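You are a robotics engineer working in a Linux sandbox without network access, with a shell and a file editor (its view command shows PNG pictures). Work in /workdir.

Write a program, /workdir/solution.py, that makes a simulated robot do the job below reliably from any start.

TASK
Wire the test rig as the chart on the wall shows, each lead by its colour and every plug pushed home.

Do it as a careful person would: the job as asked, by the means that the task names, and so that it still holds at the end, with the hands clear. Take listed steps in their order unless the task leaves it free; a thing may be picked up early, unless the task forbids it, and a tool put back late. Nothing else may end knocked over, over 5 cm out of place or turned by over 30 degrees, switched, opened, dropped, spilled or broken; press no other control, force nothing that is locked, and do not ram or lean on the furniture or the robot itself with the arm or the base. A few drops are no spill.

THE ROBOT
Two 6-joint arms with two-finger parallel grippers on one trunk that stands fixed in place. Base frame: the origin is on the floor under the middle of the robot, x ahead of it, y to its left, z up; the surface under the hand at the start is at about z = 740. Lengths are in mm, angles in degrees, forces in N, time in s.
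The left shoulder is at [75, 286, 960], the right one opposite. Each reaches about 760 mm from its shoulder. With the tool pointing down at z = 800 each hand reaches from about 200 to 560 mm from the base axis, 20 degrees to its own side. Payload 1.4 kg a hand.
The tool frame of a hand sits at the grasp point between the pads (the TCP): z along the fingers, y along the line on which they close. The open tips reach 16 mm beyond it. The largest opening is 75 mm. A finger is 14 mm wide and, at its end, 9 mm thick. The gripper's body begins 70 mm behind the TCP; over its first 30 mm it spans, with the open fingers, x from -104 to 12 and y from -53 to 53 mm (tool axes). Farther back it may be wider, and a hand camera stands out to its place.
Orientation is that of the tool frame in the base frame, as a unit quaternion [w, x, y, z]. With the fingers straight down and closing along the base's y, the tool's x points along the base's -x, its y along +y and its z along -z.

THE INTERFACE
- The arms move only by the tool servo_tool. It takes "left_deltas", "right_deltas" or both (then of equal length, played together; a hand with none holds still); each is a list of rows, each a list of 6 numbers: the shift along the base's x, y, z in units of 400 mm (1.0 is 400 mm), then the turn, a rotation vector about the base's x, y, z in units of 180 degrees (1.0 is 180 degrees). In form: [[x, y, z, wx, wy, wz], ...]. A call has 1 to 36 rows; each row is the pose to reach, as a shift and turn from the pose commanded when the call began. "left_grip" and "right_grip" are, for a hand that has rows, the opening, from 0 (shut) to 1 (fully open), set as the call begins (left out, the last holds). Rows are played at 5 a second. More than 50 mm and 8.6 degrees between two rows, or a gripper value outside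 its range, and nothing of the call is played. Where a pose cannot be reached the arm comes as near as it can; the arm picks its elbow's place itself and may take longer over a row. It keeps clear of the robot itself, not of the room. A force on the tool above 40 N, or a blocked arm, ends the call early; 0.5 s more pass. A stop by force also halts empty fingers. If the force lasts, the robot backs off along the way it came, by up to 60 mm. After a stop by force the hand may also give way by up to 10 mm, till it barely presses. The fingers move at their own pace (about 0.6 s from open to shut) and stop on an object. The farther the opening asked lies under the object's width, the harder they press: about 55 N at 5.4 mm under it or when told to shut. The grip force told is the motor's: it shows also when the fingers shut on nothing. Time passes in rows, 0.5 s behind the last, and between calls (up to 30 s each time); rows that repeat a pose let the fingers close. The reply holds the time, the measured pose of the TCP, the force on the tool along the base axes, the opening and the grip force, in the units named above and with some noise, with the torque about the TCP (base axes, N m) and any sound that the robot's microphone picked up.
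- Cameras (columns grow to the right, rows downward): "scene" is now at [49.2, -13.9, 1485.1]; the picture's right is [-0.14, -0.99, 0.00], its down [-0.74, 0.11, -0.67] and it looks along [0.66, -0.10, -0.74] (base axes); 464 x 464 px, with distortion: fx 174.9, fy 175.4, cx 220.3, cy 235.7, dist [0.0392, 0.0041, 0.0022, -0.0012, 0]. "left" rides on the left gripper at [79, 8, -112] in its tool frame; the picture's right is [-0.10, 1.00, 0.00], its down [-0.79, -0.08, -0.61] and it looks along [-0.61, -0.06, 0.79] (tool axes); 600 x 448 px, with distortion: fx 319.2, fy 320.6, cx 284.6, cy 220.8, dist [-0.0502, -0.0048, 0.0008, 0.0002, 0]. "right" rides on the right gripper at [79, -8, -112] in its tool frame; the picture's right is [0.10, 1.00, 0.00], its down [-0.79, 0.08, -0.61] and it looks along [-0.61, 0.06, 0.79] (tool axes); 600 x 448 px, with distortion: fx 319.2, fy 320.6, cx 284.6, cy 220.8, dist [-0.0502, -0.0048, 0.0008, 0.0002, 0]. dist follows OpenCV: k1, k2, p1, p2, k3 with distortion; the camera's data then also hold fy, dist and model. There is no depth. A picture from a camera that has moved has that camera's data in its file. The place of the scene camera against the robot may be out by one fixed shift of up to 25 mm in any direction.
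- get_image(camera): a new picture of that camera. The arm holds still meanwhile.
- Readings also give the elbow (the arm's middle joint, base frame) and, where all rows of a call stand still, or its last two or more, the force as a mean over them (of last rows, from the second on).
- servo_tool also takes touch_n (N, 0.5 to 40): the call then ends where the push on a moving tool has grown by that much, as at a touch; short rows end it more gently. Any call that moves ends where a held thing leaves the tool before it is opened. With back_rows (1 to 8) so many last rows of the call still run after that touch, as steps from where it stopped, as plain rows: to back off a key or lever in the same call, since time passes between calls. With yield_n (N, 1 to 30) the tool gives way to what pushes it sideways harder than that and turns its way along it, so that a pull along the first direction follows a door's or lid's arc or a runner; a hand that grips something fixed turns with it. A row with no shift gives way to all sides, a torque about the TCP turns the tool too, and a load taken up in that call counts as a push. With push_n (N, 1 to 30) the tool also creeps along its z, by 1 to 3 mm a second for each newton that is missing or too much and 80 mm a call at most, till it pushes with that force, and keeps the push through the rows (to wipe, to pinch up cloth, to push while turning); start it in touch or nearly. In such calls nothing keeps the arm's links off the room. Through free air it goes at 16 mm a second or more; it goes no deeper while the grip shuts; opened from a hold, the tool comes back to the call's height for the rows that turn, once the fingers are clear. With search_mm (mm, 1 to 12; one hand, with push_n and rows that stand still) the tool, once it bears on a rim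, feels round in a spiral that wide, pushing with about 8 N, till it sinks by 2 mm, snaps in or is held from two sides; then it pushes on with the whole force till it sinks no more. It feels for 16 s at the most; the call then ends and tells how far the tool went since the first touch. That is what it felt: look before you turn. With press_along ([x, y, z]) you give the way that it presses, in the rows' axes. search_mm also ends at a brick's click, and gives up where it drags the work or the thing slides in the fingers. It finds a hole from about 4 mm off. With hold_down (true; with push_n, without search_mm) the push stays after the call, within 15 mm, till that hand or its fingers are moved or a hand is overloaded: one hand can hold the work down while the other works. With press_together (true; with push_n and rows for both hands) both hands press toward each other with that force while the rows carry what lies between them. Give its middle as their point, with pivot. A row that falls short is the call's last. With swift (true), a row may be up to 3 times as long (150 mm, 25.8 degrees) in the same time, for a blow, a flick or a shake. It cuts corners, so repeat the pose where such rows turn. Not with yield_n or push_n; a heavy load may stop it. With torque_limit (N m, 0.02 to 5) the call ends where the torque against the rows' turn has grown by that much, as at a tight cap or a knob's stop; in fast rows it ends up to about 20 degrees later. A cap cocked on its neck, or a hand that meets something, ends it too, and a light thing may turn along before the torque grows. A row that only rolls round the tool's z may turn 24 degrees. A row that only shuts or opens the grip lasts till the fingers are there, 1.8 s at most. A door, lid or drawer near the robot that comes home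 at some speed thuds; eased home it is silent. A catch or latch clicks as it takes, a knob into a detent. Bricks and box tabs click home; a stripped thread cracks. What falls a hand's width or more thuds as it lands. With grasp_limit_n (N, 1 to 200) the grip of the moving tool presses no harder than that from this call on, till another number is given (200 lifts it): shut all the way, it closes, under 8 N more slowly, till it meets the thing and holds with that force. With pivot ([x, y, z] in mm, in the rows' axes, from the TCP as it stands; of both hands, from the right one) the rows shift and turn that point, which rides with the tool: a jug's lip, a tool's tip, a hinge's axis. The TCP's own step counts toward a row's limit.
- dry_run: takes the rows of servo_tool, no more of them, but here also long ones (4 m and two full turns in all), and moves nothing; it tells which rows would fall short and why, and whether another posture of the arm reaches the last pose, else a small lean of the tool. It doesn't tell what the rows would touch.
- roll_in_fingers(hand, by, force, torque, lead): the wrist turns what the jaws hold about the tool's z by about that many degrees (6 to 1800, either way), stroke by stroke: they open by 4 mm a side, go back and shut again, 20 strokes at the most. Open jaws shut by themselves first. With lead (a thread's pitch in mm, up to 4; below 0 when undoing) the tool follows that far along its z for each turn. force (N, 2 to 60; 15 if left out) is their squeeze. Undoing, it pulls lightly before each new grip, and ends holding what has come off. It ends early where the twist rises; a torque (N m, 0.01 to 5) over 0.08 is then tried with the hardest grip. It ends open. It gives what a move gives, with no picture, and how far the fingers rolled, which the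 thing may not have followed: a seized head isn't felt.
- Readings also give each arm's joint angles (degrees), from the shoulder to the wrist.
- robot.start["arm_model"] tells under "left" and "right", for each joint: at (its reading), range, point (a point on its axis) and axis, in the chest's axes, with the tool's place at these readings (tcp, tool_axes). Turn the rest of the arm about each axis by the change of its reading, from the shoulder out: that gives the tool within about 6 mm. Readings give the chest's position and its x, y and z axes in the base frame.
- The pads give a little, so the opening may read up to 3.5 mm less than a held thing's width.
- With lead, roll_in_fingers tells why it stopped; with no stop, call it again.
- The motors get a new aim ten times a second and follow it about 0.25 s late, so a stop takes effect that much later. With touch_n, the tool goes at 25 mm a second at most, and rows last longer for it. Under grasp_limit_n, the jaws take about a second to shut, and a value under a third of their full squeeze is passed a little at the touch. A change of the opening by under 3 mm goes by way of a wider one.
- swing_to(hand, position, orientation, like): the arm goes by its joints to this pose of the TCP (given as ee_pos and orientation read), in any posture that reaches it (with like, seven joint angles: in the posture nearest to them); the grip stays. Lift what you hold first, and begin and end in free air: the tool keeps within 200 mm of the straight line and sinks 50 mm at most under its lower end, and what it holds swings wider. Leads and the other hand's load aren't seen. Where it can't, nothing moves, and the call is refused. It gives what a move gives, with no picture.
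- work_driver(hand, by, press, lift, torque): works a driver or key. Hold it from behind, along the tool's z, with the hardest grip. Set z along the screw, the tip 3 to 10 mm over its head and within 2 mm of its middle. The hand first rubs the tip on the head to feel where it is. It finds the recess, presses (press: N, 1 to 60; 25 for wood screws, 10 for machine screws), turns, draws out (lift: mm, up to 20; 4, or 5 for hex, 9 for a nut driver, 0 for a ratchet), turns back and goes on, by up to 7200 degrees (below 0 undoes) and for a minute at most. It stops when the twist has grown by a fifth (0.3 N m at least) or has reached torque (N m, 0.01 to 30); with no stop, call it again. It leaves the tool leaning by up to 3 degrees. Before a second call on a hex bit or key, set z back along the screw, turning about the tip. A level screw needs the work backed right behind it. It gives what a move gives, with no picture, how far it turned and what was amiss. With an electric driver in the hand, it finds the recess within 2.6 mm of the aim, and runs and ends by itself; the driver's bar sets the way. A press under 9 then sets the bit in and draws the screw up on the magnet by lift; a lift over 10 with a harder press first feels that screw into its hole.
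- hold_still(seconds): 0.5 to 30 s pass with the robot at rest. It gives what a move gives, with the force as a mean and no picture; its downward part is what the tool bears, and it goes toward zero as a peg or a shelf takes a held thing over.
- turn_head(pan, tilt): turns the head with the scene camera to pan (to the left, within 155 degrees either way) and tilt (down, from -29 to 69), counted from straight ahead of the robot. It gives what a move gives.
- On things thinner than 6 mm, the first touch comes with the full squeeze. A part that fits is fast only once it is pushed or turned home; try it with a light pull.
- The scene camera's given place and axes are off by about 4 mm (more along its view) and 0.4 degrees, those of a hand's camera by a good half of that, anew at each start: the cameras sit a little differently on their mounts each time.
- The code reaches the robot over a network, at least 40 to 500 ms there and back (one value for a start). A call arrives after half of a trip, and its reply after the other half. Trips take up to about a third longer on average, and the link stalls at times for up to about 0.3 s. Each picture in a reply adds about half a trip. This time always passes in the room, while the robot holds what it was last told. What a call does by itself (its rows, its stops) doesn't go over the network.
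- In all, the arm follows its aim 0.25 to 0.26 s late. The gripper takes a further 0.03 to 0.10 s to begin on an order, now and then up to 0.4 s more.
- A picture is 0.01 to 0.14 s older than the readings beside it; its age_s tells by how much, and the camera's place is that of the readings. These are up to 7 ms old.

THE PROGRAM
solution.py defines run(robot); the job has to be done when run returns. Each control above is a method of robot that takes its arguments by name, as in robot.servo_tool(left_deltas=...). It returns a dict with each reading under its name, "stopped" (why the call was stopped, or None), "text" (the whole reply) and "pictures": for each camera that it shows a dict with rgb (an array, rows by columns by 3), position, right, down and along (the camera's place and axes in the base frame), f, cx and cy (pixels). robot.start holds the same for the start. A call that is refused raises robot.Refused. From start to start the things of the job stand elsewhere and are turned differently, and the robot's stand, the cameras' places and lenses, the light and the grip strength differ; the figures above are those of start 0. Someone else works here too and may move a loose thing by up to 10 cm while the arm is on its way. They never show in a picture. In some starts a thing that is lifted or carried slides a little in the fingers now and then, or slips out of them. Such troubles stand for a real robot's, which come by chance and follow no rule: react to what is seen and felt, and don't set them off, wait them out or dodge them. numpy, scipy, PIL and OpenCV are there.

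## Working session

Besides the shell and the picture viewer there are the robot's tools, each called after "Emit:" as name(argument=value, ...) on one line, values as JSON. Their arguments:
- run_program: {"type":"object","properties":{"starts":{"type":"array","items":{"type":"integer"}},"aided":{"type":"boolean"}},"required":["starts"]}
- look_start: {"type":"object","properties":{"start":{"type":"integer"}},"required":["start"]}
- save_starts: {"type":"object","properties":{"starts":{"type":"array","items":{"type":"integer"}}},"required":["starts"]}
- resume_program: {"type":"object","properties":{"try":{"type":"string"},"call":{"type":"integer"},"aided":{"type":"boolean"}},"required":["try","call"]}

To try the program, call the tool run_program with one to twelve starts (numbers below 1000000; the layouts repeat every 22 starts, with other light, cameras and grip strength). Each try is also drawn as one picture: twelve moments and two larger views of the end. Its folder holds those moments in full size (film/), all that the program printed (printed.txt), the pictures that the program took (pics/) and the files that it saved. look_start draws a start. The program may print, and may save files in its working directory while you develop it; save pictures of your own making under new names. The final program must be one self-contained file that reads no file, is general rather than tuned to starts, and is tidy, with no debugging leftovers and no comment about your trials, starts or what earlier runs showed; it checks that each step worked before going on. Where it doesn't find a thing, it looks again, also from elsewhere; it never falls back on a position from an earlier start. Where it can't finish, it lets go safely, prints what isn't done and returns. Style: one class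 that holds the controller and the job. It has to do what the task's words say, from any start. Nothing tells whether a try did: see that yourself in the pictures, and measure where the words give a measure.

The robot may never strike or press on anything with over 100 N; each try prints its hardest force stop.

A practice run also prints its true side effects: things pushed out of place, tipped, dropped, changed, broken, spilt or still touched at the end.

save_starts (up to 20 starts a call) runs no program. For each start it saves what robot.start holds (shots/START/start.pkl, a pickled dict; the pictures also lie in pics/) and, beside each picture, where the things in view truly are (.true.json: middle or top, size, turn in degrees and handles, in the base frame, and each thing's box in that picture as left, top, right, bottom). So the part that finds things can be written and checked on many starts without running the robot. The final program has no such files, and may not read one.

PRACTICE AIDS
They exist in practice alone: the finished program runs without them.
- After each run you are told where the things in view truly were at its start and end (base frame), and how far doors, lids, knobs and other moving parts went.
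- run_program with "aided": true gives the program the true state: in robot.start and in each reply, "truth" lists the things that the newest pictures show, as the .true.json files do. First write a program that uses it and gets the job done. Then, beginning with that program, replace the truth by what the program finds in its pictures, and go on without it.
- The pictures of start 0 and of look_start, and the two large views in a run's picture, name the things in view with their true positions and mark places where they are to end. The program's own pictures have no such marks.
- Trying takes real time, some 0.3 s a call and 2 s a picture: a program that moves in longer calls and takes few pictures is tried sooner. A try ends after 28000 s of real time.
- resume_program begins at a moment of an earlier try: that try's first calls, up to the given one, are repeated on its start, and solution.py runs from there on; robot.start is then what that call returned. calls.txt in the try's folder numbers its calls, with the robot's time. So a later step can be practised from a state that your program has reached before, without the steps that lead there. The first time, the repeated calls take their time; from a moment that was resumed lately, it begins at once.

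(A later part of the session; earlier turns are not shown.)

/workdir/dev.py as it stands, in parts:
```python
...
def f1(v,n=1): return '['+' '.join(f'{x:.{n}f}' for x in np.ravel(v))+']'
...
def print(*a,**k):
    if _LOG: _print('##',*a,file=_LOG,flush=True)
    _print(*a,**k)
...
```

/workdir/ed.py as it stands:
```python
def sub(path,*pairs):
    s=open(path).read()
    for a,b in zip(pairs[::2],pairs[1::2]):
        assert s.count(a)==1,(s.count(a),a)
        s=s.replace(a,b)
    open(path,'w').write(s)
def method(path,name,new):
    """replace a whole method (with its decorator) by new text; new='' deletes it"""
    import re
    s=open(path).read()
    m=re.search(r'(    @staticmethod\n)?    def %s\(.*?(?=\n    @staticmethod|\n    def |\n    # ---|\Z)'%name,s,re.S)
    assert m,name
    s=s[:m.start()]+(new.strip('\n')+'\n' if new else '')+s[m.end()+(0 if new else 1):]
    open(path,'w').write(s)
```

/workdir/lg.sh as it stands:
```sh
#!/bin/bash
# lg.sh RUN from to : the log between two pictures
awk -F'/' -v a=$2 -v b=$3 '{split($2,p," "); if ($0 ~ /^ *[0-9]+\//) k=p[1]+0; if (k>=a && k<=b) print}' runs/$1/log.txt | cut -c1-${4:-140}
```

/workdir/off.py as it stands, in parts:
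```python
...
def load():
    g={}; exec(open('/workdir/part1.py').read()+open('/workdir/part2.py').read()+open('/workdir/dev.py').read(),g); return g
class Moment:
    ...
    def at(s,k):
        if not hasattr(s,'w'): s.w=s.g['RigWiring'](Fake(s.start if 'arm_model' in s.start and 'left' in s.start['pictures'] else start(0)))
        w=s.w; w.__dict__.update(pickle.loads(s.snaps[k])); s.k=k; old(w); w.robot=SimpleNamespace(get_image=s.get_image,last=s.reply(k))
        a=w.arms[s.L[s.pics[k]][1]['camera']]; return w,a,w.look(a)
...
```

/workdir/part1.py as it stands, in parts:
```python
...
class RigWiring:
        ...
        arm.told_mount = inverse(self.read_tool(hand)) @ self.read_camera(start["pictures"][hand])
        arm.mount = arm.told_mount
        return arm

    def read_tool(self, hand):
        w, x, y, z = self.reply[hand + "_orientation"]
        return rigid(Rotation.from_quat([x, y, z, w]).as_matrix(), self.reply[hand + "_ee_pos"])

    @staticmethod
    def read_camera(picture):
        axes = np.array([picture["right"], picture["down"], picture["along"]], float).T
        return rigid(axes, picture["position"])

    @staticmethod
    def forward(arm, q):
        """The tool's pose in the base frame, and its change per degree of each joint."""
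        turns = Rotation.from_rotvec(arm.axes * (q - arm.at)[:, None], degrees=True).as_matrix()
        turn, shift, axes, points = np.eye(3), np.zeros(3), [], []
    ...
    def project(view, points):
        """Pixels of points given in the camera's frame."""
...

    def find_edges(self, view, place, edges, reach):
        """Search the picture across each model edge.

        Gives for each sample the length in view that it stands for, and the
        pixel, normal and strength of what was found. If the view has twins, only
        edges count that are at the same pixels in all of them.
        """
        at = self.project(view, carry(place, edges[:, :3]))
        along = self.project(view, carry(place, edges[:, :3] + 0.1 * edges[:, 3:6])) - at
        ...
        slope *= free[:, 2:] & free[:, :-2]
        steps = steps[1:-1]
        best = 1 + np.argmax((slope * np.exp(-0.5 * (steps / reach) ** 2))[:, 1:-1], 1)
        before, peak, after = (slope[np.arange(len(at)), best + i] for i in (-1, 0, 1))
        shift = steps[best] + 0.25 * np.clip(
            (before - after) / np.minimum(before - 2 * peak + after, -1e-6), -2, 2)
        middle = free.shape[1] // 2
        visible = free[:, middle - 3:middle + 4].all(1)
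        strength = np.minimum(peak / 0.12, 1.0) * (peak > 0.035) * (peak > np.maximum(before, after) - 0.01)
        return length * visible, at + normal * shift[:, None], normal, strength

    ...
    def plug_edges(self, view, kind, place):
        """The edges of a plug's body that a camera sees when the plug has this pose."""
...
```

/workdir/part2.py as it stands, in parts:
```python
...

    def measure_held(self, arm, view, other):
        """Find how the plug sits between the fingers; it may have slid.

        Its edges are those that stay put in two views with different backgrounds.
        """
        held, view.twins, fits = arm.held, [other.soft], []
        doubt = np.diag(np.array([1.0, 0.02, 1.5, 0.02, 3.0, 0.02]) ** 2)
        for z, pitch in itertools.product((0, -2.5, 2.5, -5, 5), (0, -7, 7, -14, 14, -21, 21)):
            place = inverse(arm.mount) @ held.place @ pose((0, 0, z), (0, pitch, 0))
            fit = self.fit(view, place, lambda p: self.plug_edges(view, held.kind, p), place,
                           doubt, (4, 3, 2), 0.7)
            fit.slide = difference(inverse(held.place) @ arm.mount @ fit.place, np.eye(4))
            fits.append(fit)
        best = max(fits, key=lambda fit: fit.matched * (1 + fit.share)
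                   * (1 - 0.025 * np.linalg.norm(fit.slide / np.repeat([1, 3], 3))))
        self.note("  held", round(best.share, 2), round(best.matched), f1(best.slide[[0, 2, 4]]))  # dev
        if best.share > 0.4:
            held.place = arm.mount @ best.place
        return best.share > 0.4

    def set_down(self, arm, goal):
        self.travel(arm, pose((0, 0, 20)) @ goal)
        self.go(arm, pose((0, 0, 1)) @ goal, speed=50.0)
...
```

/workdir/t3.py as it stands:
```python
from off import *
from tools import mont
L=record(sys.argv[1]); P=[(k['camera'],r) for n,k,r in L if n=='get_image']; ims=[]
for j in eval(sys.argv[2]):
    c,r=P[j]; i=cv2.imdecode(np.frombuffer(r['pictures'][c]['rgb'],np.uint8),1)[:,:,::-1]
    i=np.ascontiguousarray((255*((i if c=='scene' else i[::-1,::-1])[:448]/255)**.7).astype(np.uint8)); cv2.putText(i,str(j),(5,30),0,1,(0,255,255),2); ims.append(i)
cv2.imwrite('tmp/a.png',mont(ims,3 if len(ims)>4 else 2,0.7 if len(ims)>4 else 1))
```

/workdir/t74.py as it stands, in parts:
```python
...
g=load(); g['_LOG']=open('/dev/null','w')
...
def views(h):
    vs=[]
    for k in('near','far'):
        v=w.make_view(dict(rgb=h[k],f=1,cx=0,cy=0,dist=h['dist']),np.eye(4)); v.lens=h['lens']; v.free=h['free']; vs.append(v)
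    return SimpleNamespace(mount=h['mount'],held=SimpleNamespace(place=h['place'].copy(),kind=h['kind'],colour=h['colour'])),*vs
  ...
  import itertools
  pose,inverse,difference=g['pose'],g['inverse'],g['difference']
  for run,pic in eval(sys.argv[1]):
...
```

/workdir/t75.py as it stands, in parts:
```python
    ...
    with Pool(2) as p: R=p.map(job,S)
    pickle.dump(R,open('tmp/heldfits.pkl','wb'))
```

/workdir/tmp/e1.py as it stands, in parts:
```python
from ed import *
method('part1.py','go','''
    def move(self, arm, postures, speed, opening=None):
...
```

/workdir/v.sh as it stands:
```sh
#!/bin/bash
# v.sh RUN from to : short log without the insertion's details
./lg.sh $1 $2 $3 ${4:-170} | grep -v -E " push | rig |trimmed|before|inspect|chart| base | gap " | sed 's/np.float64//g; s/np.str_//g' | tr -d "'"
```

View /workdir/tmp/a.png

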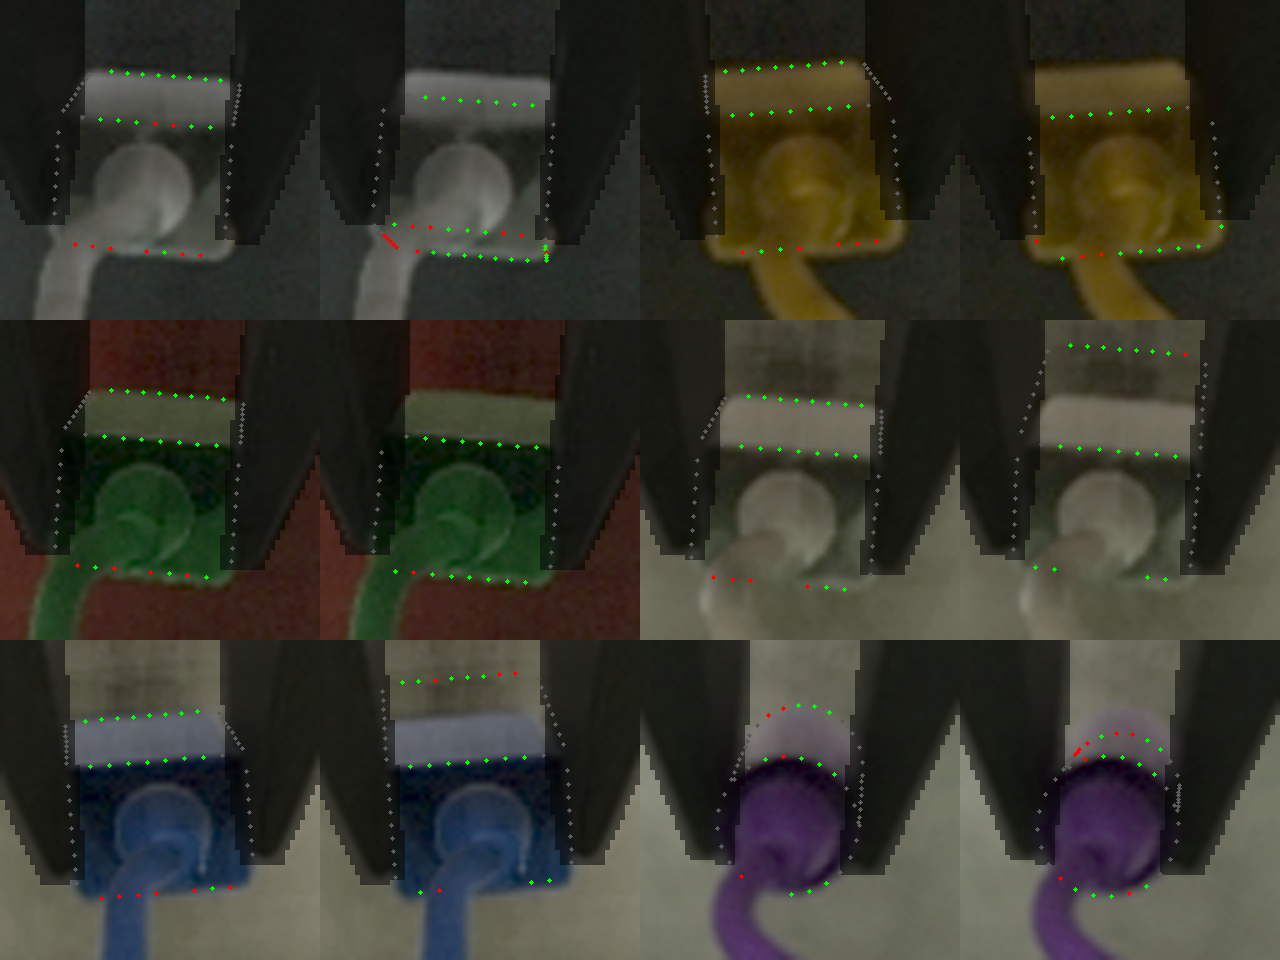

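```bash
cd /workdir && cat > t77.py <<'E'
# score variants for the held fit
from t74 import *
inverse,carry,pose,difference=g['inverse'],g['carry'],g['pose'],g['difference']
R=pickle.load(open('tmp/heldfits.pkl','rb'))
import re
src=open('part1.py').read(); m=re.search(r'    def find_edges.*?\n\n    def fit',src,re.S)[0].rsplit('\n\n',1)[0]
import textwrap; exec(textwrap.dedent(m).replace('np.minimum(peak / 0.12, 1.0)','peak').replace('def find_edges','def raw_edges'),g)
F=[]
for h,fits in zip(S,R):
    arm,view,other=views(h); view.twins=[other.soft]; row=[]
    for f in fits:
        e=w.plug_edges(view,h['kind'],f.place); L,px,n,pk=g['raw_edges'](w,view,f.place,e,2); at=w.project(view,carry(f.place,e[:,:3]))
        k=L>0; miss=np.linalg.norm(px-at,axis=1)
        row.append((np.minimum(L[k],5),pk[k],miss[k],at[k],f.slide,f.matched,f.share))
    F.append(row)
pickle.dump(F,open('tmp/heldraw.pkl','wb'))
E
python t77.py; cat > t78.py <<'E'
import pickle,numpy as np,itertools
S=pickle.load(open('tmp/heldset.pkl','rb')); F=pickle.load(open('tmp/heldraw.pkl','rb'))
tipz=lambda s:s[2]-np.radians(s[4])*25
def crowd(L,at):
    d=np.linalg.norm(at[:,None]-at,axis=2); return np.maximum((np.clip(1.5-d/2.5,0,1)*L).sum(1)/4.5,1)
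C=[[crowd(r[0],r[3]) for r in row] for row in F]
def test(score,pen,name,show=False):
    rng=np.random.default_rng(0); bad=[];bad2=0;n2=0
    for h,row,cs in zip(S,F,C):
        base=np.array([score(r,c) for r,c in zip(row,cs)]); sl=np.array([r[4] for r in row]); W=np.repeat([1,3],3)
        b=np.argmax(base*(1-pen*np.linalg.norm(sl/W,axis=1)))
        if abs(tipz(sl[b]))>3.2: bad.append((h['run'],h['pic'],h['col'],sl[b][[0,2,4]].round(1).tolist(),h['slide'],h['last']))
        for _ in range(10):
            p=np.zeros(6); p[2]=rng.uniform(-3,3); p[4]=rng.uniform(-14,14)
            b=np.argmax(base*(1-pen*np.linalg.norm((sl-p)/W,axis=1))); bad2+=abs(tipz(sl[b]))>3.2; n2+=1
    print(name,'pen',pen,'wrong',len(bad),'with slides %.1f%%'%(100*bad2/n2))
    if show:
        for b in bad: print('   ',*b)
test(lambda r,c:r[5]*(1+r[6]),0.025,'now')
def mk(top,dedupe,lam,p=1):
    def s(r,c):
        L,pk,miss=r[:3]; L=L/c if dedupe else L; q=np.minimum(pk/top,1)**p*(miss<0.9)
        return (L*q).sum()*(1+lam*(L*q).sum()/max(L.sum(),1))
    return s
if __name__=='__main__':
  for top,d,lam in itertools.product((0.04,0.12,0.25,0.5),(0,1),(0,1)):
    for pen in (0.025,0.04): test(mk(top,d,lam),pen,(top,d,lam))
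E
python t78.py
```

```text
now pen 0.025 wrong 27 with slides 13.7%
(0.04, 0, 0) pen 0.025 wrong 13 with slides 11.4%
(0.04, 0, 0) pen 0.04 wrong 9 with slides 10.9%
(0.04, 0, 1) pen 0.025 wrong 13 with slides 9.7%
(0.04, 0, 1) pen 0.04 wrong 8 with slides 9.3%
(0.04, 1, 0) pen 0.025 wrong 10 with slides 9.4%
(0.04, 1, 0) pen 0.04 wrong 7 with slides 9.4%
(0.04, 1, 1) pen 0.025 wrong 12 with slides 8.7%
(0.04, 1, 1) pen 0.04 wrong 7 with slides 8.1%
(0.12, 0, 0) pen 0.025 wrong 7 with slides 4.9%
(0.12, 0, 0) pen 0.04 wrong 4 with slides 4.9%
(0.12, 0, 1) pen 0.025 wrong 7 with slides 4.9%
(0.12, 0, 1) pen 0.04 wrong 2 with slides 4.5%
(0.12, 1, 0) pen 0.025 wrong 4 with slides 2.8%
(0.12, 1, 0) pen 0.04 wrong 3 with slides 3.3%
(0.12, 1, 1) pen 0.025 wrong 6 with slides 4.2%
(0.12, 1, 1) pen 0.04 wrong 2 with slides 3.7%
(0.25, 0, 0) pen 0.025 wrong 14 with slides 7.1%
(0.25, 0, 0) pen 0.04 wrong 8 with slides 6.0%
(0.25, 0, 1) pen 0.025 wrong 15 with slides 8.6%
(0.25, 0, 1) pen 0.04 wrong 12 with slides 7.4%
(0.25, 1, 0) pen 0.025 wrong 9 with slides 5.0%
(0.25, 1, 0) pen 0.04 wrong 4 with slides 4.0%
(0.25, 1, 1) pen 0.025 wrong 14 with slides 7.9%
(0.25, 1, 1) pen 0.04 wrong 8 with slides 6.4%
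(0.5, 0, 0) pen 0.025 wrong 18 with slides 8.9%
(0.5, 0, 0) pen 0.04 wrong 9 with slides 8.1%
(0.5, 0, 1) pen 0.025 wrong 19 with slides 10.5%
(0.5, 0, 1) pen 0.04 wrong 12 with slides 9.5%
(0.5, 1, 0) pen 0.025 wrong 11 with slides 6.1%
(0.5, 1, 0) pen 0.04 wrong 5 with slides 5.4%
(0.5, 1, 1) pen 0.025 wrong 16 with slides 9.7%
(0.5, 1, 1) pen 0.04 wrong 9 with slides 8.0%
```

```bash
cd /workdir && cat > tmp/x.py <<'E'
from t78 import *
test(mk(0.12,0,1),0.04,'a',True); test(mk(0.12,1,0),0.03,'b',True); test(mk(0.12,0,0.5),0.035,'c',True)
def cells(size,lam,top=0.12):
    def s(r,c):
        L,pk,miss,at=r[:4]; q=np.minimum(pk/top,1)*(miss<0.9); d=np.linalg.norm(at[:,None]-at,axis=2)
        L=L/np.maximum(((d<size)*L).sum(1)/(2*size),1)
        return (L*q).sum()*(1+lam*(L*q).sum()/max(L.sum(),1))
    return s
for size in (2,3,4):
  for top in (0.1,0.12,0.16): test(cells(size,0,top),0.035,(size,top))
E
PYTHONPATH=. python tmp/x.py
```

```text
now pen 0.025 wrong 27 with slides 13.7%
a pen 0.04 wrong 2 with slides 4.5%
    032_start87 90 white USB [-0.5, -4.0, 7.7] [-0.5, -4.0, 7.7] [7.2, -1.4, -5.1]
    033_start67 33 yellow JOYSTICK [0.0, 1.1, -5.1] [-0.4, -2.8, 10.6] [10.3, -0.6, -10.2]
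b pen 0.03 wrong 4 with slides 3.0%
    032_start80 79 purple SOUND [0.0, -2.8, 8.0] [-0.1, -1.2, 0.9] [16.9, -1.7, -3.0]
    032_start87 90 white USB [-0.5, -4.0, 7.7] [-0.5, -4.0, 7.7] [7.2, -1.4, -5.1]
    033_start67 33 yellow JOYSTICK [0.0, 1.1, -5.1] [-0.4, -2.8, 10.6] [10.3, -0.6, -10.2]
    033_start68 83 white CAMERA [0.1, -2.2, 6.7] [0.1, -2.2, 6.7] [7.6, 0.4, -3.9]
c pen 0.035 wrong 3 with slides 4.3%
    032_start77 78 purple SOUND [0.4, -1.2, 7.5] [-0.2, 1.0, -1.2] [17.1, -1.1, -0.1]
    032_start87 90 white USB [-0.5, -4.0, 7.7] [-0.5, -4.0, 7.7] [7.2, -1.4, -5.1]
    033_start67 33 yellow JOYSTICK [0.0, 1.1, -5.1] [-0.4, -2.8, 10.6] [10.3, -0.6, -10.2]
(2, 0.1) pen 0.035 wrong 5 with slides 4.3%
(2, 0.12) pen 0.035 wrong 4 with slides 3.5%
(2, 0.16) pen 0.035 wrong 1 with slides 2.9%
(3, 0.1) pen 0.035 wrong 5 with slides 4.0%
(3, 0.12) pen 0.035 wrong 4 with slides 3.3%
(3, 0.16) pen 0.035 wrong 1 with slides 2.9%
(4, 0.1) pen 0.035 wrong 1 with slides 2.1%
(4, 0.12) pen 0.035 wrong 1 with slides 1.5%
(4, 0.16) pen 0.035 wrong 0 with slides 1.7%
```

```bash
cd /workdir && cat > tmp/e1.py <<'E'
from ed import *
method('part2.py','measure_held','''    def measure_held(self, arm, view, other):
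        """Find how the plug sits between the fingers; it may have slid.

        Its edges are those that stay put in two views with different backgrounds.
        """
        held, view.twins, fits = arm.held, [other.soft], []
        doubt = np.diag(np.array([1.0, 0.02, 1.5, 0.02, 3.0, 0.02]) ** 2)
        for z, pitch in itertools.product((0, -2.5, 2.5, -5, 5), (0, -7, 7, -14, 14, -21, 21)):
            place = inverse(arm.mount) @ held.place @ pose((0, 0, z), (0, pitch, 0))
            fit = self.fit(view, place, lambda p: self.plug_edges(view, held.kind, p), place,
                           doubt, (4, 3, 2), 0.7)
            slide = difference(inverse(held.place) @ arm.mount @ fit.place, np.eye(4))
            fit.score = (self.support(view, fit.place, self.plug_edges(view, held.kind, fit.place))
                         * (1 - 0.035 * np.linalg.norm(slide / np.repeat([1, 3], 3))))
            fit.slide = slide  # dev
            fits.append(fit)
        best = max(fits, key=lambda fit: fit.score)
        self.note("  held", round(best.share, 2), round(best.score), f1(best.slide[[0, 2, 4]]))  # dev
        if best.share > 0.35:
            held.place = arm.mount @ best.place
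        return best.share > 0.35
''')
sub('part1.py','''    @staticmethod
    def ratios(rgb):''','''    def support(self, view, place, edges):
        """The length (pixels) of these edges that shows strongly. Edges that fall together count once."""
        length, pixels, _, strength = self.find_edges(view, place, edges, 2)
        at, length = self.project(view, carry(place, edges[:, :3])), np.minimum(length, 5.0)
        overlap = (np.linalg.norm(at[:, None] - at, axis=2) < 4) @ length / 8
        return np.sum(length / np.maximum(overlap, 1) * strength * (np.linalg.norm(pixels - at, axis=1) < 0.9))

    @staticmethod
    def ratios(rgb):''')
E
PYTHONPATH=. python tmp/e1.py && cat > t79.py <<'E'
from t74 import *
import io
from multiprocessing import Pool
def job(h):
    arm,view,other=views(h); g['_LOG']=io.StringIO(); ok=w.measure_held(arm,view,other); s=g['difference'](g['inverse'](h['place'])@arm.held.place,np.eye(4))
    return ok,s,g['_LOG'].getvalue().split('held')[1].strip()
with Pool(2) as p: R=p.map(job,S)
for h,(ok,s,t) in zip(S,R):
    if not ok or abs(s[2]-np.radians(s[4])*25)>2.5 or float(t.split()[0])<0.55: print(h['run'],h['pic'],h['col'],t,h['slide'],h['last'])
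print(np.percentile([r[1][[0,2,4]] for r in R],[2,10,50,90,98],axis=0))
E
python t79.py; ./lg.sh 032_start79 57 69 150 | sed 's/np.float64//g' | tr -d "'"; ./lg.sh 032_start82 55 65 150 | sed 's/np.float64//g' | tr -d "'"
```

```text
032_start83 19 red BATTERY 0.92 32 [-0.0 0.4 -5.7] [-0.3, -1.5, 0.9] [13.4, 0.5, -4.5]
032_start85 39 red POWER 0.85 34 [0.2 1.6 -3.4] [-0.0, 1.6, -3.4] [10.6, 0.4, -1.6]
032_start86 52 yellow B 0.84 43 [0.0 1.6 -2.4] [0.0, 1.6, -2.4] [11.1, 1.5, 0.0]
033_start67 33 yellow JOYSTICK 0.64 36 [0.0 1.1 -5.1] [-0.4, -2.8, 10.6] [10.3, -0.6, -10.2]
033_start73 54 red BATTERY 0.84 33 [0.1 1.3 -3.9] [-0.2, -0.4, 3.3] [12.2, -0.4, -4.5]
[[-0.41 -1.26 -4.07]
 [-0.3  -0.82 -1.24]
 [-0.01 -0.02  0.24]
 [ 0.25  0.91  1.08]
 [ 0.45  1.48  1.75]]
 204/ 57   gap POWER [(0.8, 0.69), (0.8, 0.65), (0.8, 0.73), (7.4, 0.42), (10.8, 0.44)] cover 1.0 rig 0.84 T[444 21 782] -91.0 88
 204/ 57   inspect POWER [0 0 -80] 0.84 178 [-0.5 -0.3 -0.2 0.1 0.0 -0.2]
 204/ 57 ===== red BATTERY clock 463.7 real 350
 206/ 58 seen red [-233 316] [([-234 363], 113, [1.10 0.00])]
 208/ 59 taking red left [4 12 -35] (to, [-120 372], 40, True)
 210/ 60   hover ([-234.5 364.1 -36.6], 114, [1.16 0.87])
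 212/ 61   at [-234.1 364.5 -36.8] 114 0.94 miss [1.1 2.0 12.6]
 214/ 62   at [-234.3 363.8 -36.5] 114 0.89 miss [0.0 0.4 -0.7]
 215/ 62   width 11.6 51.1
 220/ 63   hover ([-119.6 375.6 -36.3], 65, [1.05 0.81])
 222/ 64   at [-119.8 375.7 -35.5] 66 0.75 miss [-0.1 -0.8 3.1]
 223/ 64   width 11.5 51.2
 226/ 65   rig 0.77 344 [1.0 -0.5] [-0.8 1.2 -0.4 0.2 0.1 0.1]
 228/ 66   rig 0.87 295 [0.2 0.2 -0.2 0.0 -0.0 0.0]
 228/ 66   held 0.8 55 [0.6 -0.0 5.0]
 228/ 66   again [-5.2 1.1 -0.7]
 230/ 67   before [-3.5 -0.7 3.7]
 231/ 67   push 0.0 [-1.3 -0.0 3.5] T[434 273 786] -87.0 95
 231/ 67   trimmed [-1.3 -0.0 3.5] T[434 273 786] -87.0 95
 232/ 67   push 3.5 [-2.2 0.5 2.5] T[434 273 786] -87.0 95
 233/ 67   push 3.5 [2.3 -0.9 -5.9] T[439 272 778] -91.0 99
 234/ 67   push 17.5 [3.5 -0.8 -9.7] T[439 272 776] -93.0 105
 235/ 67   push 24.5 [4.9 -0.5 -12.5] T[440 272 775] -94.0 110
 236/ 67   push 3.5 [5.5 -0.3 -11.8] T[440 272 775] -94.0 110
 238/ 68   rig 0.81 377 [0.0 0.0] [-0.0 0.0 -0.1 0.1 0.0 -0.0]
 240/ 69   rig 0.77 265 [-0.2 0.2 -0.1 -0.0 0.0 0.0]
 240/ 69   held 0.75 46 [0.2 0.8 -3.9]
 240/ 69   before [-4.7 -0.3 6.0]
 241/ 69   push 0.0 [-0.9 -0.6 3.7] T[434 271 783] -91.0 95
 242/ 69   trimmed [-0.2 -0.1 2.1] T[435 272 782] -91.0 94
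 243/ 69   push 3.5 [-0.4 0.3 1.7] T[435 272 782] -91.0 94
 244/ 69   push 3.5 [3.1 0.2 -4.1] T[439 272 778] -92.0 100
 245/ 69   push 17.5 [4.7 0.1 -8.2] T[440 272 776] -93.0 107
 246/ 69   push 24.5 [5.4 -1.1 -10.2] T[440 272 775] -94.0 110
 247/ 69   push 3.5 [5.7 -0.2 -9.8] T[440 272 775] -94.0 110
 188/ 55 taking red left [4 12 -35] (to, [-120 372], 40, True)
 190/ 56   hover ([-231.9 367.7 -37.3], 113, [1.16 0.90])
 192/ 57   at [-232.0 367.9 -37.6] 113 0.84 miss [1.1 1.0 13.1]
 194/ 58   at [-231.8 368.1 -37.9] 113 0.89 miss [1.0 1.2 -0.3]
 195/ 58   width 11.6 54.3
 200/ 59   hover ([-119.9 374.5 -35.6], 64, [1.07 0.78])
 202/ 60   at [-119.9 374.9 -36.6] 64 0.63 miss [0.5 0.5 5.6]
 204/ 61   at [-120.2 375.2 -37.4] 64 0.71 miss [1.8 2.4 1.3]
 205/ 61   width 11.4 53.9
 208/ 62   rig 0.79 348 [1.2 -1.0] [-1.6 0.9 -1.1 0.2 0.3 -0.0]
 210/ 63   rig 0.73 245 [0.1 0.9 0.2 0.1 -0.0 0.1]
 210/ 63   held 0.68 59 [0.1 -3.3 2.2]
 210/ 63   again [-6.8 1.7 -3.9]
 212/ 64   before [-6.6 -0.2 0.9]
 213/ 64   push 0.0 [-7.2 0.2 -2.7] T[434 271 785] -93.0 92
 213/ 64   trimmed [-7.2 0.2 -2.7] T[434 271 785] -93.0 92
 214/ 64   push 3.5 [-7.1 0.6 -3.3] T[435 272 785] -93.0 92
 215/ 64   push 3.5 [-3.1 1.6 -9.0] T[439 273 781] -92.0 92
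 216/ 64   heard snap
 216/ 64   push 17.5 [1.6 1.1 -11.5] T[443 272 780] -92.0 97
 217/ 64   push 3.5 [2.1 0.8 -10.7] T[443 272 780] -92.0 97
 221/ 65   gap BATTERY [(1.1, 0.61), (0.9, 0.62), (1.2, 0.67), (2.7, 0.62), (12.8, 0.33)] cover 1.0 rig 0.89 T[443 272 781] -91.0 94
 221/ 65   inspect BATTERY [0 0 80] 0.89 210 [-1.7 1.8 -1.5 0.2 0.4 0.1]
 221/ 65 ===== white CAMERA clock 505.6 real 408
```

```bash
cd /workdir && for a in "032_start76 121 132" "032_start85 104 121" "032_start83 35 44"; do ./lg.sh $a 150 | sed 's/np.float64//g' | tr -d "'"; echo; done; python t3.py 032_start76 "[125,126,127,128,129,130]"
```

```text
 413/121   lead 39 [-0.2 0.2 0.0] [-1.4 0.3 2.8] width 2.2
 414/121   drawn 1.7
 418/122 seen green [-180 -334] [([-221 -318], -126, [1.03 0.00])]
 420/123 taking green right [3 -15 24] (to, [-150 -208], -60, True)
 422/124   hover ([-220.6 -322.4 -34.7], -125, [1.11 0.83])
 424/125   at [-220.6 -322.5 -34.6] -125 0.74 miss [1.0 -0.3 13.1]
 426/126   at [-220.4 -322.8 -35.6] -126 0.8 miss [0.3 -1.4 0.9]
 427/126   width 15.5 49.7
 432/127   hover ([-150.3 -218.6 -35.8], -85, [0.85 0.67])
 434/128   at [-150.0 -219.7 -34.7] -85 0.7 miss [-1.4 -2.4 -1.3]
 435/128   width 15.5 49.8
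 438/129   rig 0.97 778 [0.0 -1.0] [-0.0 -0.4 -1.2 0.1 0.2 -0.0]
 440/130   rig 0.9 554 [0.1 -0.2 -0.0 -0.0 -0.0 0.0]
 440/130   held 0.78 63 [0.5 1.2 0.1]
 440/130   before [-5.7 -0.7 2.1]
 441/130   push 0.0 [-5.0 -1.5 -0.0] T[433 -261 780] -98.0 89
 445/130   trimmed [-5.2 -0.2 -1.4] T[433 -261 779] -97.0 89
 446/130   push 3.5 [-5.0 -0.5 -1.5] T[433 -260 780] -97.0 89
 447/130   push 3.5 [-5.7 -3.5 -11.5] T[433 -262 774] -91.0 101
 449/131   rig 0.86 716 [-0.5 0.0] [-0.1 -0.2 -0.5 0.1 0.1 -0.0]
 451/132   rig 0.9 549 [0.2 -0.0 -0.1 0.0 0.0 0.0]
 451/132   held 0.85 57 [0.0 3.6 -18.1]
## green plug for SERVO: the green plug does not sit right in the fingers
 458/132 ===== green SERVO clock 972.4 real 818

 349/104 tug green [-268 -382] (right, [-256 -278], 30, -12, [3 25 12 53 30 35 58 70 4])
 353/105   lead 38 [-1.0 1.6 0.0] [-2.3 1.0 1.9] width 1.9
 354/105   drawn 1.8
 358/106 seen green [-210 -312] [([-248 -298], -120, [1.05 0.00]), ([-208 8], 129, [0.82 0.00])]
 360/107 taking green right [-19 0 179] (to, [-150 -208], -70, False)
 362/108   hover ([-248.8 -296.3 -37.1], -120, [1.00 0.65])
 364/109   at [-248.4 -296.0 -37.4] -119 0.55 miss [-0.6 0.0 13.8]
 366/110   at [-247.9 -295.0 -37.7] -120 0.71 miss [0.1 1.4 0.5]
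 367/110   width 15.4 49.7
 374/111 seen green [-150 -208] [([-219 34], -180, [1.18 0.00]), ([-151 -220], -112, [1.10 0.00])]
 376/112 taking green right [0 0 0] (to, [-150 -208], -60, True)
 378/113   hover ([-151.1 -219.6 -36.4], -113, [1.06 0.74])
 380/114   at [-152.1 -218.4 -37.3] -113 0.92 miss [-0.2 -0.1 14.7]
 382/115   at [-152.1 -219.1 -36.6] -114 0.82 miss [-0.1 -0.8 -0.8]
 383/115   width 15.4 50.5
 387/116   hover ([-150.7 -213.7 -36.1], -87, [0.95 0.83])
 389/117   at [-151.9 -215.3 -35.1] -86 0.83 miss [-0.8 -2.1 -0.7]
 390/117   width 15.6 50.0
 393/118   rig 0.93 738 [0.8 -0.5] [-0.8 0.2 -0.7 -0.0 0.2 -0.1]
 395/119   rig 0.86 510 [-0.2 -0.9 -0.2 -0.0 0.1 -0.2]
 395/119   held 0.73 60 [0.3 0.6 0.6]
 395/119   before [-5.9 -0.1 2.2]
 396/119   push 0.0 [-5.9 -0.1 -1.2] T[433 -260 780] -96.0 89
 396/119   trimmed [-5.9 -0.1 -1.2] T[433 -260 780] -96.0 89
 397/119   push 3.5 [-6.3 -0.0 -1.8] T[433 -260 780] -96.0 89
 398/119   push 3.5 [-7.1 -3.2 -13.6] T[433 -262 773] -92.0 103
 400/120   rig 0.84 648 [2.0 0.0] [-0.5 0.9 -0.3 0.0 0.1 0.1]
 402/121   rig 0.9 525 [-0.0 -0.9 -0.3 -0.0 0.1 -0.1]
 402/121   held 0.85 57 [-0.1 4.8 -20.9]
## green plug for SERVO: the green plug does not sit right in the fingers
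 409/121 ===== green SERVO clock 918.3 real 794

 110/ 35 seen yellow [-132 308] [([-135 306], 89, [1.13 0.00])]
 112/ 36 taking yellow left [0 -15 0] (to, [-150 260], 40, True)
 114/ 37   hover ([-135.7 306.0 -35.2], 89, [1.06 0.72])
 116/ 38   at [-136.2 305.3 -34.7] 90 0.7 miss [-0.1 -0.3 13.8]
 118/ 39   at [-135.8 305.2 -34.8] 90 0.69 miss [-0.6 -0.5 0.1]
 119/ 39   width 15.7 56.2
 124/ 40   hover ([-146.5 265.4 -35.1], 65, [0.92 0.75])
 126/ 41   at [-147.2 265.9 -34.4] 65 0.7 miss [-0.8 0.2 1.5]
 127/ 41   width 15.4 56.3
 130/ 42   rig 0.93 613 [0.5 -1.0] [-1.2 0.5 -1.2 0.2 0.2 0.0]
 132/ 43   rig 0.85 437 [-0.0 -0.0 -0.1 0.0 -0.0 0.1]
 132/ 43   held 0.9 68 [0.3 1.5 0.6]
 132/ 43   before [-6.3 -0.3 2.7]
 133/ 43   push 0.0 [-6.2 -0.0 -0.8] T[535 190 781] -90.0 93
 133/ 43   trimmed [-6.2 -0.0 -0.8] T[535 190 781] -90.0 93
 134/ 43   push 3.5 [-5.4 0.1 -1.0] T[536 190 781] -90.0 92
 135/ 43   push 3.5 [-1.9 0.6 -6.7] T[540 190 778] -90.0 100
 136/ 43   push 17.5 [-1.4 0.5 -9.6] T[541 190 777] -90.0 102
 137/ 43   push 3.5 [-0.5 0.3 -8.6] T[541 190 778] -90.0 102
 139/ 44   rig 0.91 625 [0.0 0.0] [-0.3 -0.3 -0.3 0.0 0.0 -0.1]
```

View /workdir/tmp/a.png

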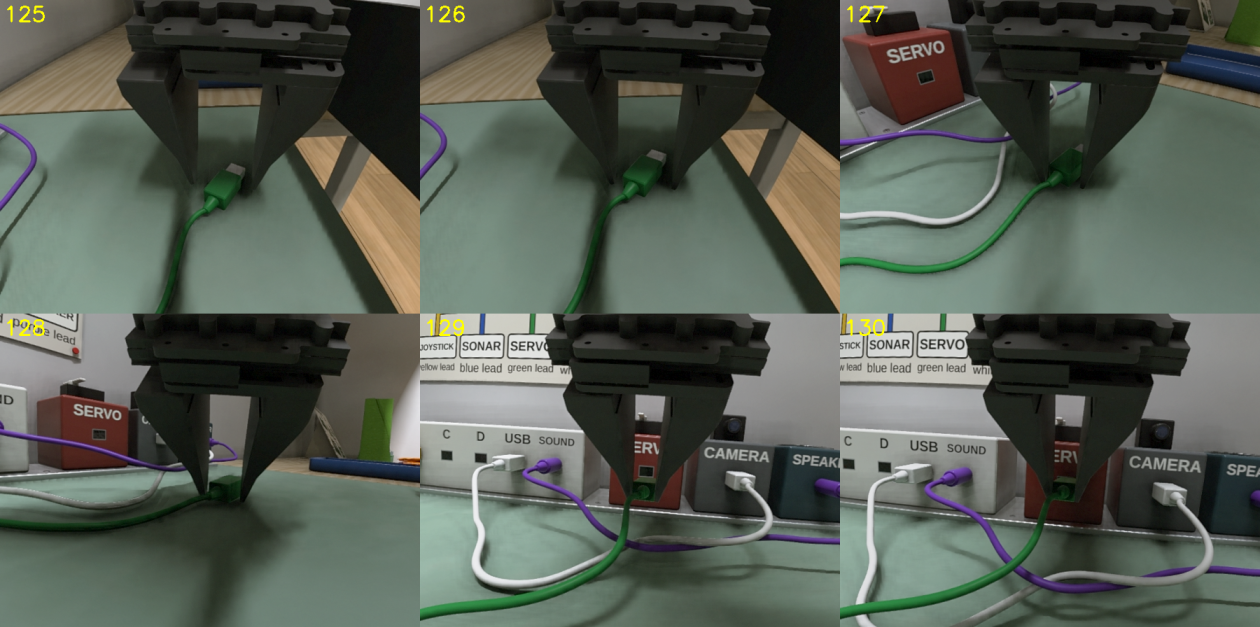

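```bash
cd /workdir && cat > t80.py <<'E'
# true minus modelled tip depth at the first line-up, against the twist at the grip
import sys,re,glob,numpy as np
rows=[]
for f in sorted(sum([glob.glob(f'runs/{p}*/log.txt') for p in sys.argv[1:]],[])):
    L=open(f).read().replace('np.float64','').split('\n'); tw=None
    for l in L:
        if ' base ' in l: bx=-float(re.search(r'base \[(\S+)',l)[1]); face=min((457.5,507.5,557.5),key=lambda x:abs(x-bx))
        if '=====' in l: col=l.split('=====')[1].split()[0]
        m=re.search(r"taking \w+ \w+ \[(\S+) (\S+) (\S+)\] ?(.*)",l)
        if m:
            T=bool(m[4].strip()); tw=abs(float(m[3])); want=float(m[4].split(',')[2]) if T else None; first=True
        m=re.search(r' at \[.*?\] (\S+) .*miss \[(.*)\]',l)
        if m: head=float(m[1]); miss=m[2]
        m=re.search(r'push 0.0 \[(\S+) \S+ (\S+)\] T\[(\S+) \S+ (\S+)\] (\S+) (\S+)',l)
        if m and first:
            first=False; tip={'red':10,'white':9,'purple':14}.get(col,13)
            rows.append((T,abs(head-want) if T else tw,float(m[3])+13+tip-face-float(m[1]),col,float(m[5])+90,f.split('/')[1],miss))
for T in (False,True):
    for lo,hi in ((0,5),(5,13),(13,20),(20,50)):
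        r=[x[2] for x in rows if x[0]==T and lo<=x[1]<hi]
        if r: print(T,lo,hi,len(r),np.percentile(r,[5,25,50,75,95]).round(1))
for r in sorted(rows,key=lambda r:r[1]):
    if r[0]: print(round(r[1]),round(r[2],1),*r[3:])
E
python t80.py 031 032 033
```

```text
False 0 5 194 [-5.1 -1.4  0.5  1.8  3.2]
False 5 13 37 [-5.6 -0.7  1.3  2.5  4. ]
True 0 5 20 [-4.3 -2.3 -1.2  0.4  3.5]
True 5 13 1 [2.2 2.2 2.2 2.2 2.2]
True 13 20 3 [-3.  -2.6 -2.   0.6  2.7]
True 20 50 8 [-9.6  0.3  3.6  6.9  8.9]
0 -0.8 red 0.0 031_start58 1.1 -1.3 2.1
0 -5.0 red 1.0 031_start60 -0.3 -1.1 2.3
0 0.7 white 0.0 032_start76 2.1 0.3 -0.9
0 -0.4 green -1.0 032_start81 1.5 2.0 3.3
0 -0.4 red 0.0 033_start71 -0.3 -0.4 0.4
0 -1.5 red 0.0 033_start73 -1.1 0.8 0.6
0 4.4 white 0.0 033_start84 0.7 -1.4 1.5
1 1.3 green 0.0 031_start50 -1.6 0.9 -1.2
1 -1.6 red 0.0 031_start50 -1.1 -0.8 0.4
1 -2.2 red 0.0 031_start55 1.4 -2.3 3.0
1 0.4 green 0.0 031_start57 1.7 1.7 2.8
1 -1.5 red 0.0 033_start69 -0.3 -0.5 1.2
1 0.0 green 1.0 033_start72 -2.9 1.3 -0.3
1 -4.3 red 1.0 033_start75 0.1 0.5 1.6
1 -2.5 red 1.0 033_start84 -0.6 -0.6 1.7
2 -2.8 red 1.0 032_start77 0.2 0.9 0.1
2 -2.7 red 2.0 033_start70 -0.6 0.1 2.7
3 3.5 green 1.0 031_start55 -1.9 -1.5 -2.4
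3 -1.7 red 1.0 033_start74 0.4 -1.0 1.9
4 0.6 green 1.0 032_start80 0.7 1.6 -0.5
11 2.2 green -2.0 031_start58 1.0 0.1 -0.6
14 -3.1 red 0.0 032_start81 0.1 -0.1 2.7
17 3.2 green 1.0 032_start82 0.1 3.8 2.3
18 -2.0 red 0.0 031_start63 2.0 -0.1 0.4
23 0.5 red 2.0 032_start80 0.8 -0.7 0.4
24 -14.7 green 0.0 031_start60 2.0 2.7 1.2
24 6.7 red -3.0 032_start82 1.8 2.4 1.3
25 -0.2 red -3.0 031_start59 -0.2 1.0 0.3
25 6.5 green -8.0 032_start76 -1.4 -2.4 -1.3
25 9.7 yellow 0.0 032_start83 -0.8 0.2 1.5
26 0.8 red 3.0 032_start79 -0.1 -0.8 3.1
26 7.4 green -6.0 032_start85 -0.8 -2.1 -0.7
```

```bash
cd /workdir && for a in "032_start76 97 101" "032_start82 83 91" "033_start84 91 99" "033_start75 61 67" "032_start85 14 22" "033_start74 101 115"; do echo $a; ./v.sh $a 150; done; python t3.py 032_start82 "[83,84,85,86,89,90]"
```

```text
032_start76 97 101
 330/ 97 seen purple [-51 -412] [([-51 -411], -85, [1.11 0.00])]
 330/ 97 taking purple right [4 -45 9] 
 332/ 98   hover ([-49.4 -412.6 -37.6], -90, [0.97 0.64])
 334/ 99   at [-49.4 -412.3 -37.0] -90 0.62 miss [-0.5 1.7 13.8]
## purple plug for SPEAKER: the purple plug was lost from view
 338/100 ===== purple SPEAKER clock 723.0 real 570
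 340/101 seen purple [-51 -411] [([-51 -411], -86, [1.07 0.00]), ([-87 -59], 89, [1.04 0.07])]
 340/101 taking purple right [4 -45 9] 
032_start82 83 91
 290/ 83 seen purple [-73 -393] [([-74 -41], 90, [1.12 0.00]), ([-73 -392], -91, [1.11 0.00])]
 290/ 83 taking purple right [0 -45 0] 
 292/ 84   hover ([-72.6 -394.1 -38.2], -91, [1.05 0.86])
 294/ 85   at [-73.6 -395.0 -36.8] -91 0.85 miss [0.3 1.4 14.1]
## purple plug for SPEAKER: the purple plug was lost from view
 298/ 86 ===== purple SPEAKER clock 691.2 real 534
 300/ 87 seen purple [-73 -392] [([-73 -390], -91, [1.09 0.00]), ([-75 -43], 89, [1.08 0.05])]
 300/ 87 taking purple right [0 -45 0] 
 302/ 88   hover ([-72.5 -393.4 -37.9], -91, [1.04 0.84])
 304/ 89   at [-73.6 -394.2 -37.2] -91 0.86 miss [0.4 -2.7 12.5]
## purple plug for SPEAKER: the purple plug was lost from view
 308/ 90 ===== purple SOUND clock 717.7 real 549
 310/ 91 seen purple [-75 -43] [([-75 -43], 89, [1.10 0.00])]
 310/ 91 taking purple right [-4 -45 -9] 
033_start84 91 99
 324/ 91 seen white [-152 -64] [([-148 -59], 132, [0.91 0.00])]
 326/ 92 taking white right [0 0 0] (to, [-120 -80], 40, True)
 328/ 93   hover ([-154.9 -54.7 -35.2], 140, [1.05 0.53])
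 330/ 94   at [-154.4 -54.6 -35.4] 140 0.52 miss [2.2 2.0 14.6]
 332/ 95   at [-154.1 -53.0 -35.9] 140 0.56 miss [-1.9 1.0 2.7]
 333/ 95   width 15.6 59.0
 337/ 96   hover ([-124.9 -78.8 -36.3], 44, [1.12 0.87])
 339/ 97   at [-124.9 -78.8 -36.3] 44 None miss [1.2 -2.2 5.9]
## white plug for USB: the white plug was lost from view
 343/ 98 ===== white USB clock 838.0 real 813
 345/ 99 seen white [-122 -80] [([-118 -70], 53, [1.05 0.00])]
 345/ 99 taking white right [0 -45 0] 
033_start75 61 67
 206/ 61 seen white [-41 -58] [([-41 -58], 86, [1.14 0.00])]
 208/ 62 taking white right [-9 -44 -23] (to, [-150 -110], 40, True)
 210/ 63   hover ([-41.6 -56.8 -35.6], 87, [1.04 0.80])
 212/ 64   at [-41.3 -57.5 -35.0] 87 0.68 miss [-1.0 5.3 9.1]
 214/ 65   at [-41.4 -57.5 -34.6] 86 0.71 miss [-0.3 -0.5 0.9]
 215/ 65   width 15.6 57.8
## white plug for USB: the white plug is not where it was seen
 222/ 66 ===== white CAMERA clock 458.2 real 361
 224/ 67 seen white [-62 -408] [([-69 -402], -59, [1.05 0.00]), ([-150 -104], -135, [0.64 0.01])]
 224/ 67 taking white right [0 -45 0] 
032_start85 14 22
  33/ 14 seen red [-247 65] [([-247 66], -96, [1.15 0.00])]
  35/ 15 taking red left [-3 12 24] (to, [-120 120], -40, True)
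  37/ 16   hover ([-247.7 64.3 -36.1], -96, [1.18 0.93])
  39/ 17   at [-247.8 63.3 -36.4] -96 0.89 miss [-0.7 -2.0 15.1]
  41/ 18   at [-247.7 63.0 -35.4] -96 0.89 miss [-0.5 -0.7 -0.3]
  42/ 18   width 11.3 50.0
  47/ 19   hover ([-119.6 117.8 -35.1], -37, [1.15 0.88])
  49/ 20   at [-119.3 117.1 -36.7] -38 0.85 miss [0.7 0.2 7.3]
  51/ 21   at [-119.0 116.5 -37.2] -38 0.94 miss [-4.2 0.7 -0.7]
  53/ 22   at [-118.7 116.4 -37.3] -38 0.93 miss [-4.6 0.6 -0.7]
## red plug for POWER: the fingers did not get around the red plug again
  55/ 22 ===== red BATTERY clock 112.5 real 95
033_start74 101 115
 358/101 seen purple [-150 -120] []
 360/102 seen purple [-100 -110] []
 362/103 seen purple [-255 -110] []
 364/104 seen purple [-100 -330] []
 366/105 seen purple [-255 -330] []
 368/106 seen purple [-100 110] []
 370/107 seen purple [-255 110] []
 374/108 seen purple [-100 330] []
 376/109 seen purple [-255 330] []
 380/110 tug purple [-150 -120] (right, [-90 -188], 40, 10, [-56 -22 35 -30 -52 4])
 384/111   lead 33 [-3.3 4.0 0.0] [-1.6 1.8 4.5] width 1.5
 385/111   drawn 1.5
 389/112 seen purple [-180 -172] [([-93 -164], -130, [0.83 0.01])]
 391/113 taking purple right [3 -15 24] (to, [-120 -90], 40, True)
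## purple plug for SOUND: the purple plug is not where it was seen
 394/114 ===== green SERVO clock 782.9 real 819
 396/115 seen green [-207 -414] [([-209 -413], -82, [1.17 0.00])]
 396/115 taking green right [0 -45 0] 
```

View /workdir/tmp/a.png

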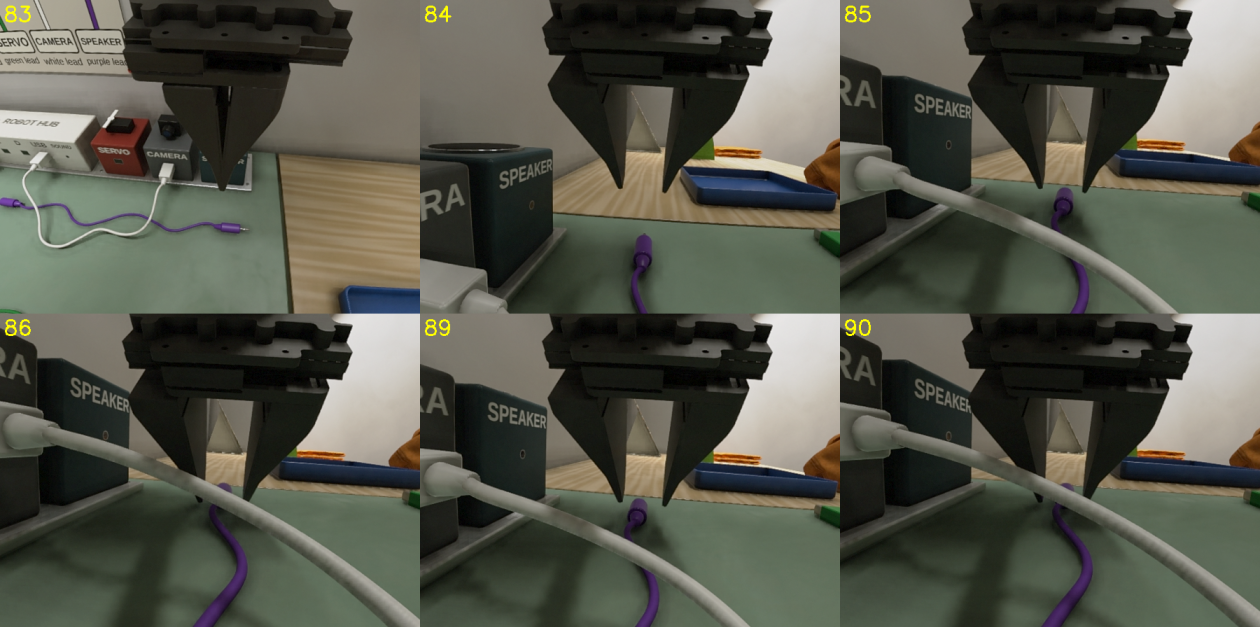

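```bash
cd /workdir && python t3.py 033_start75 "[63,65,66,67]" && cp tmp/a.png tmp/b.png && python t3.py 033_start74 "[101,102,110,111,112,114]"
```

```text
(no output)
```

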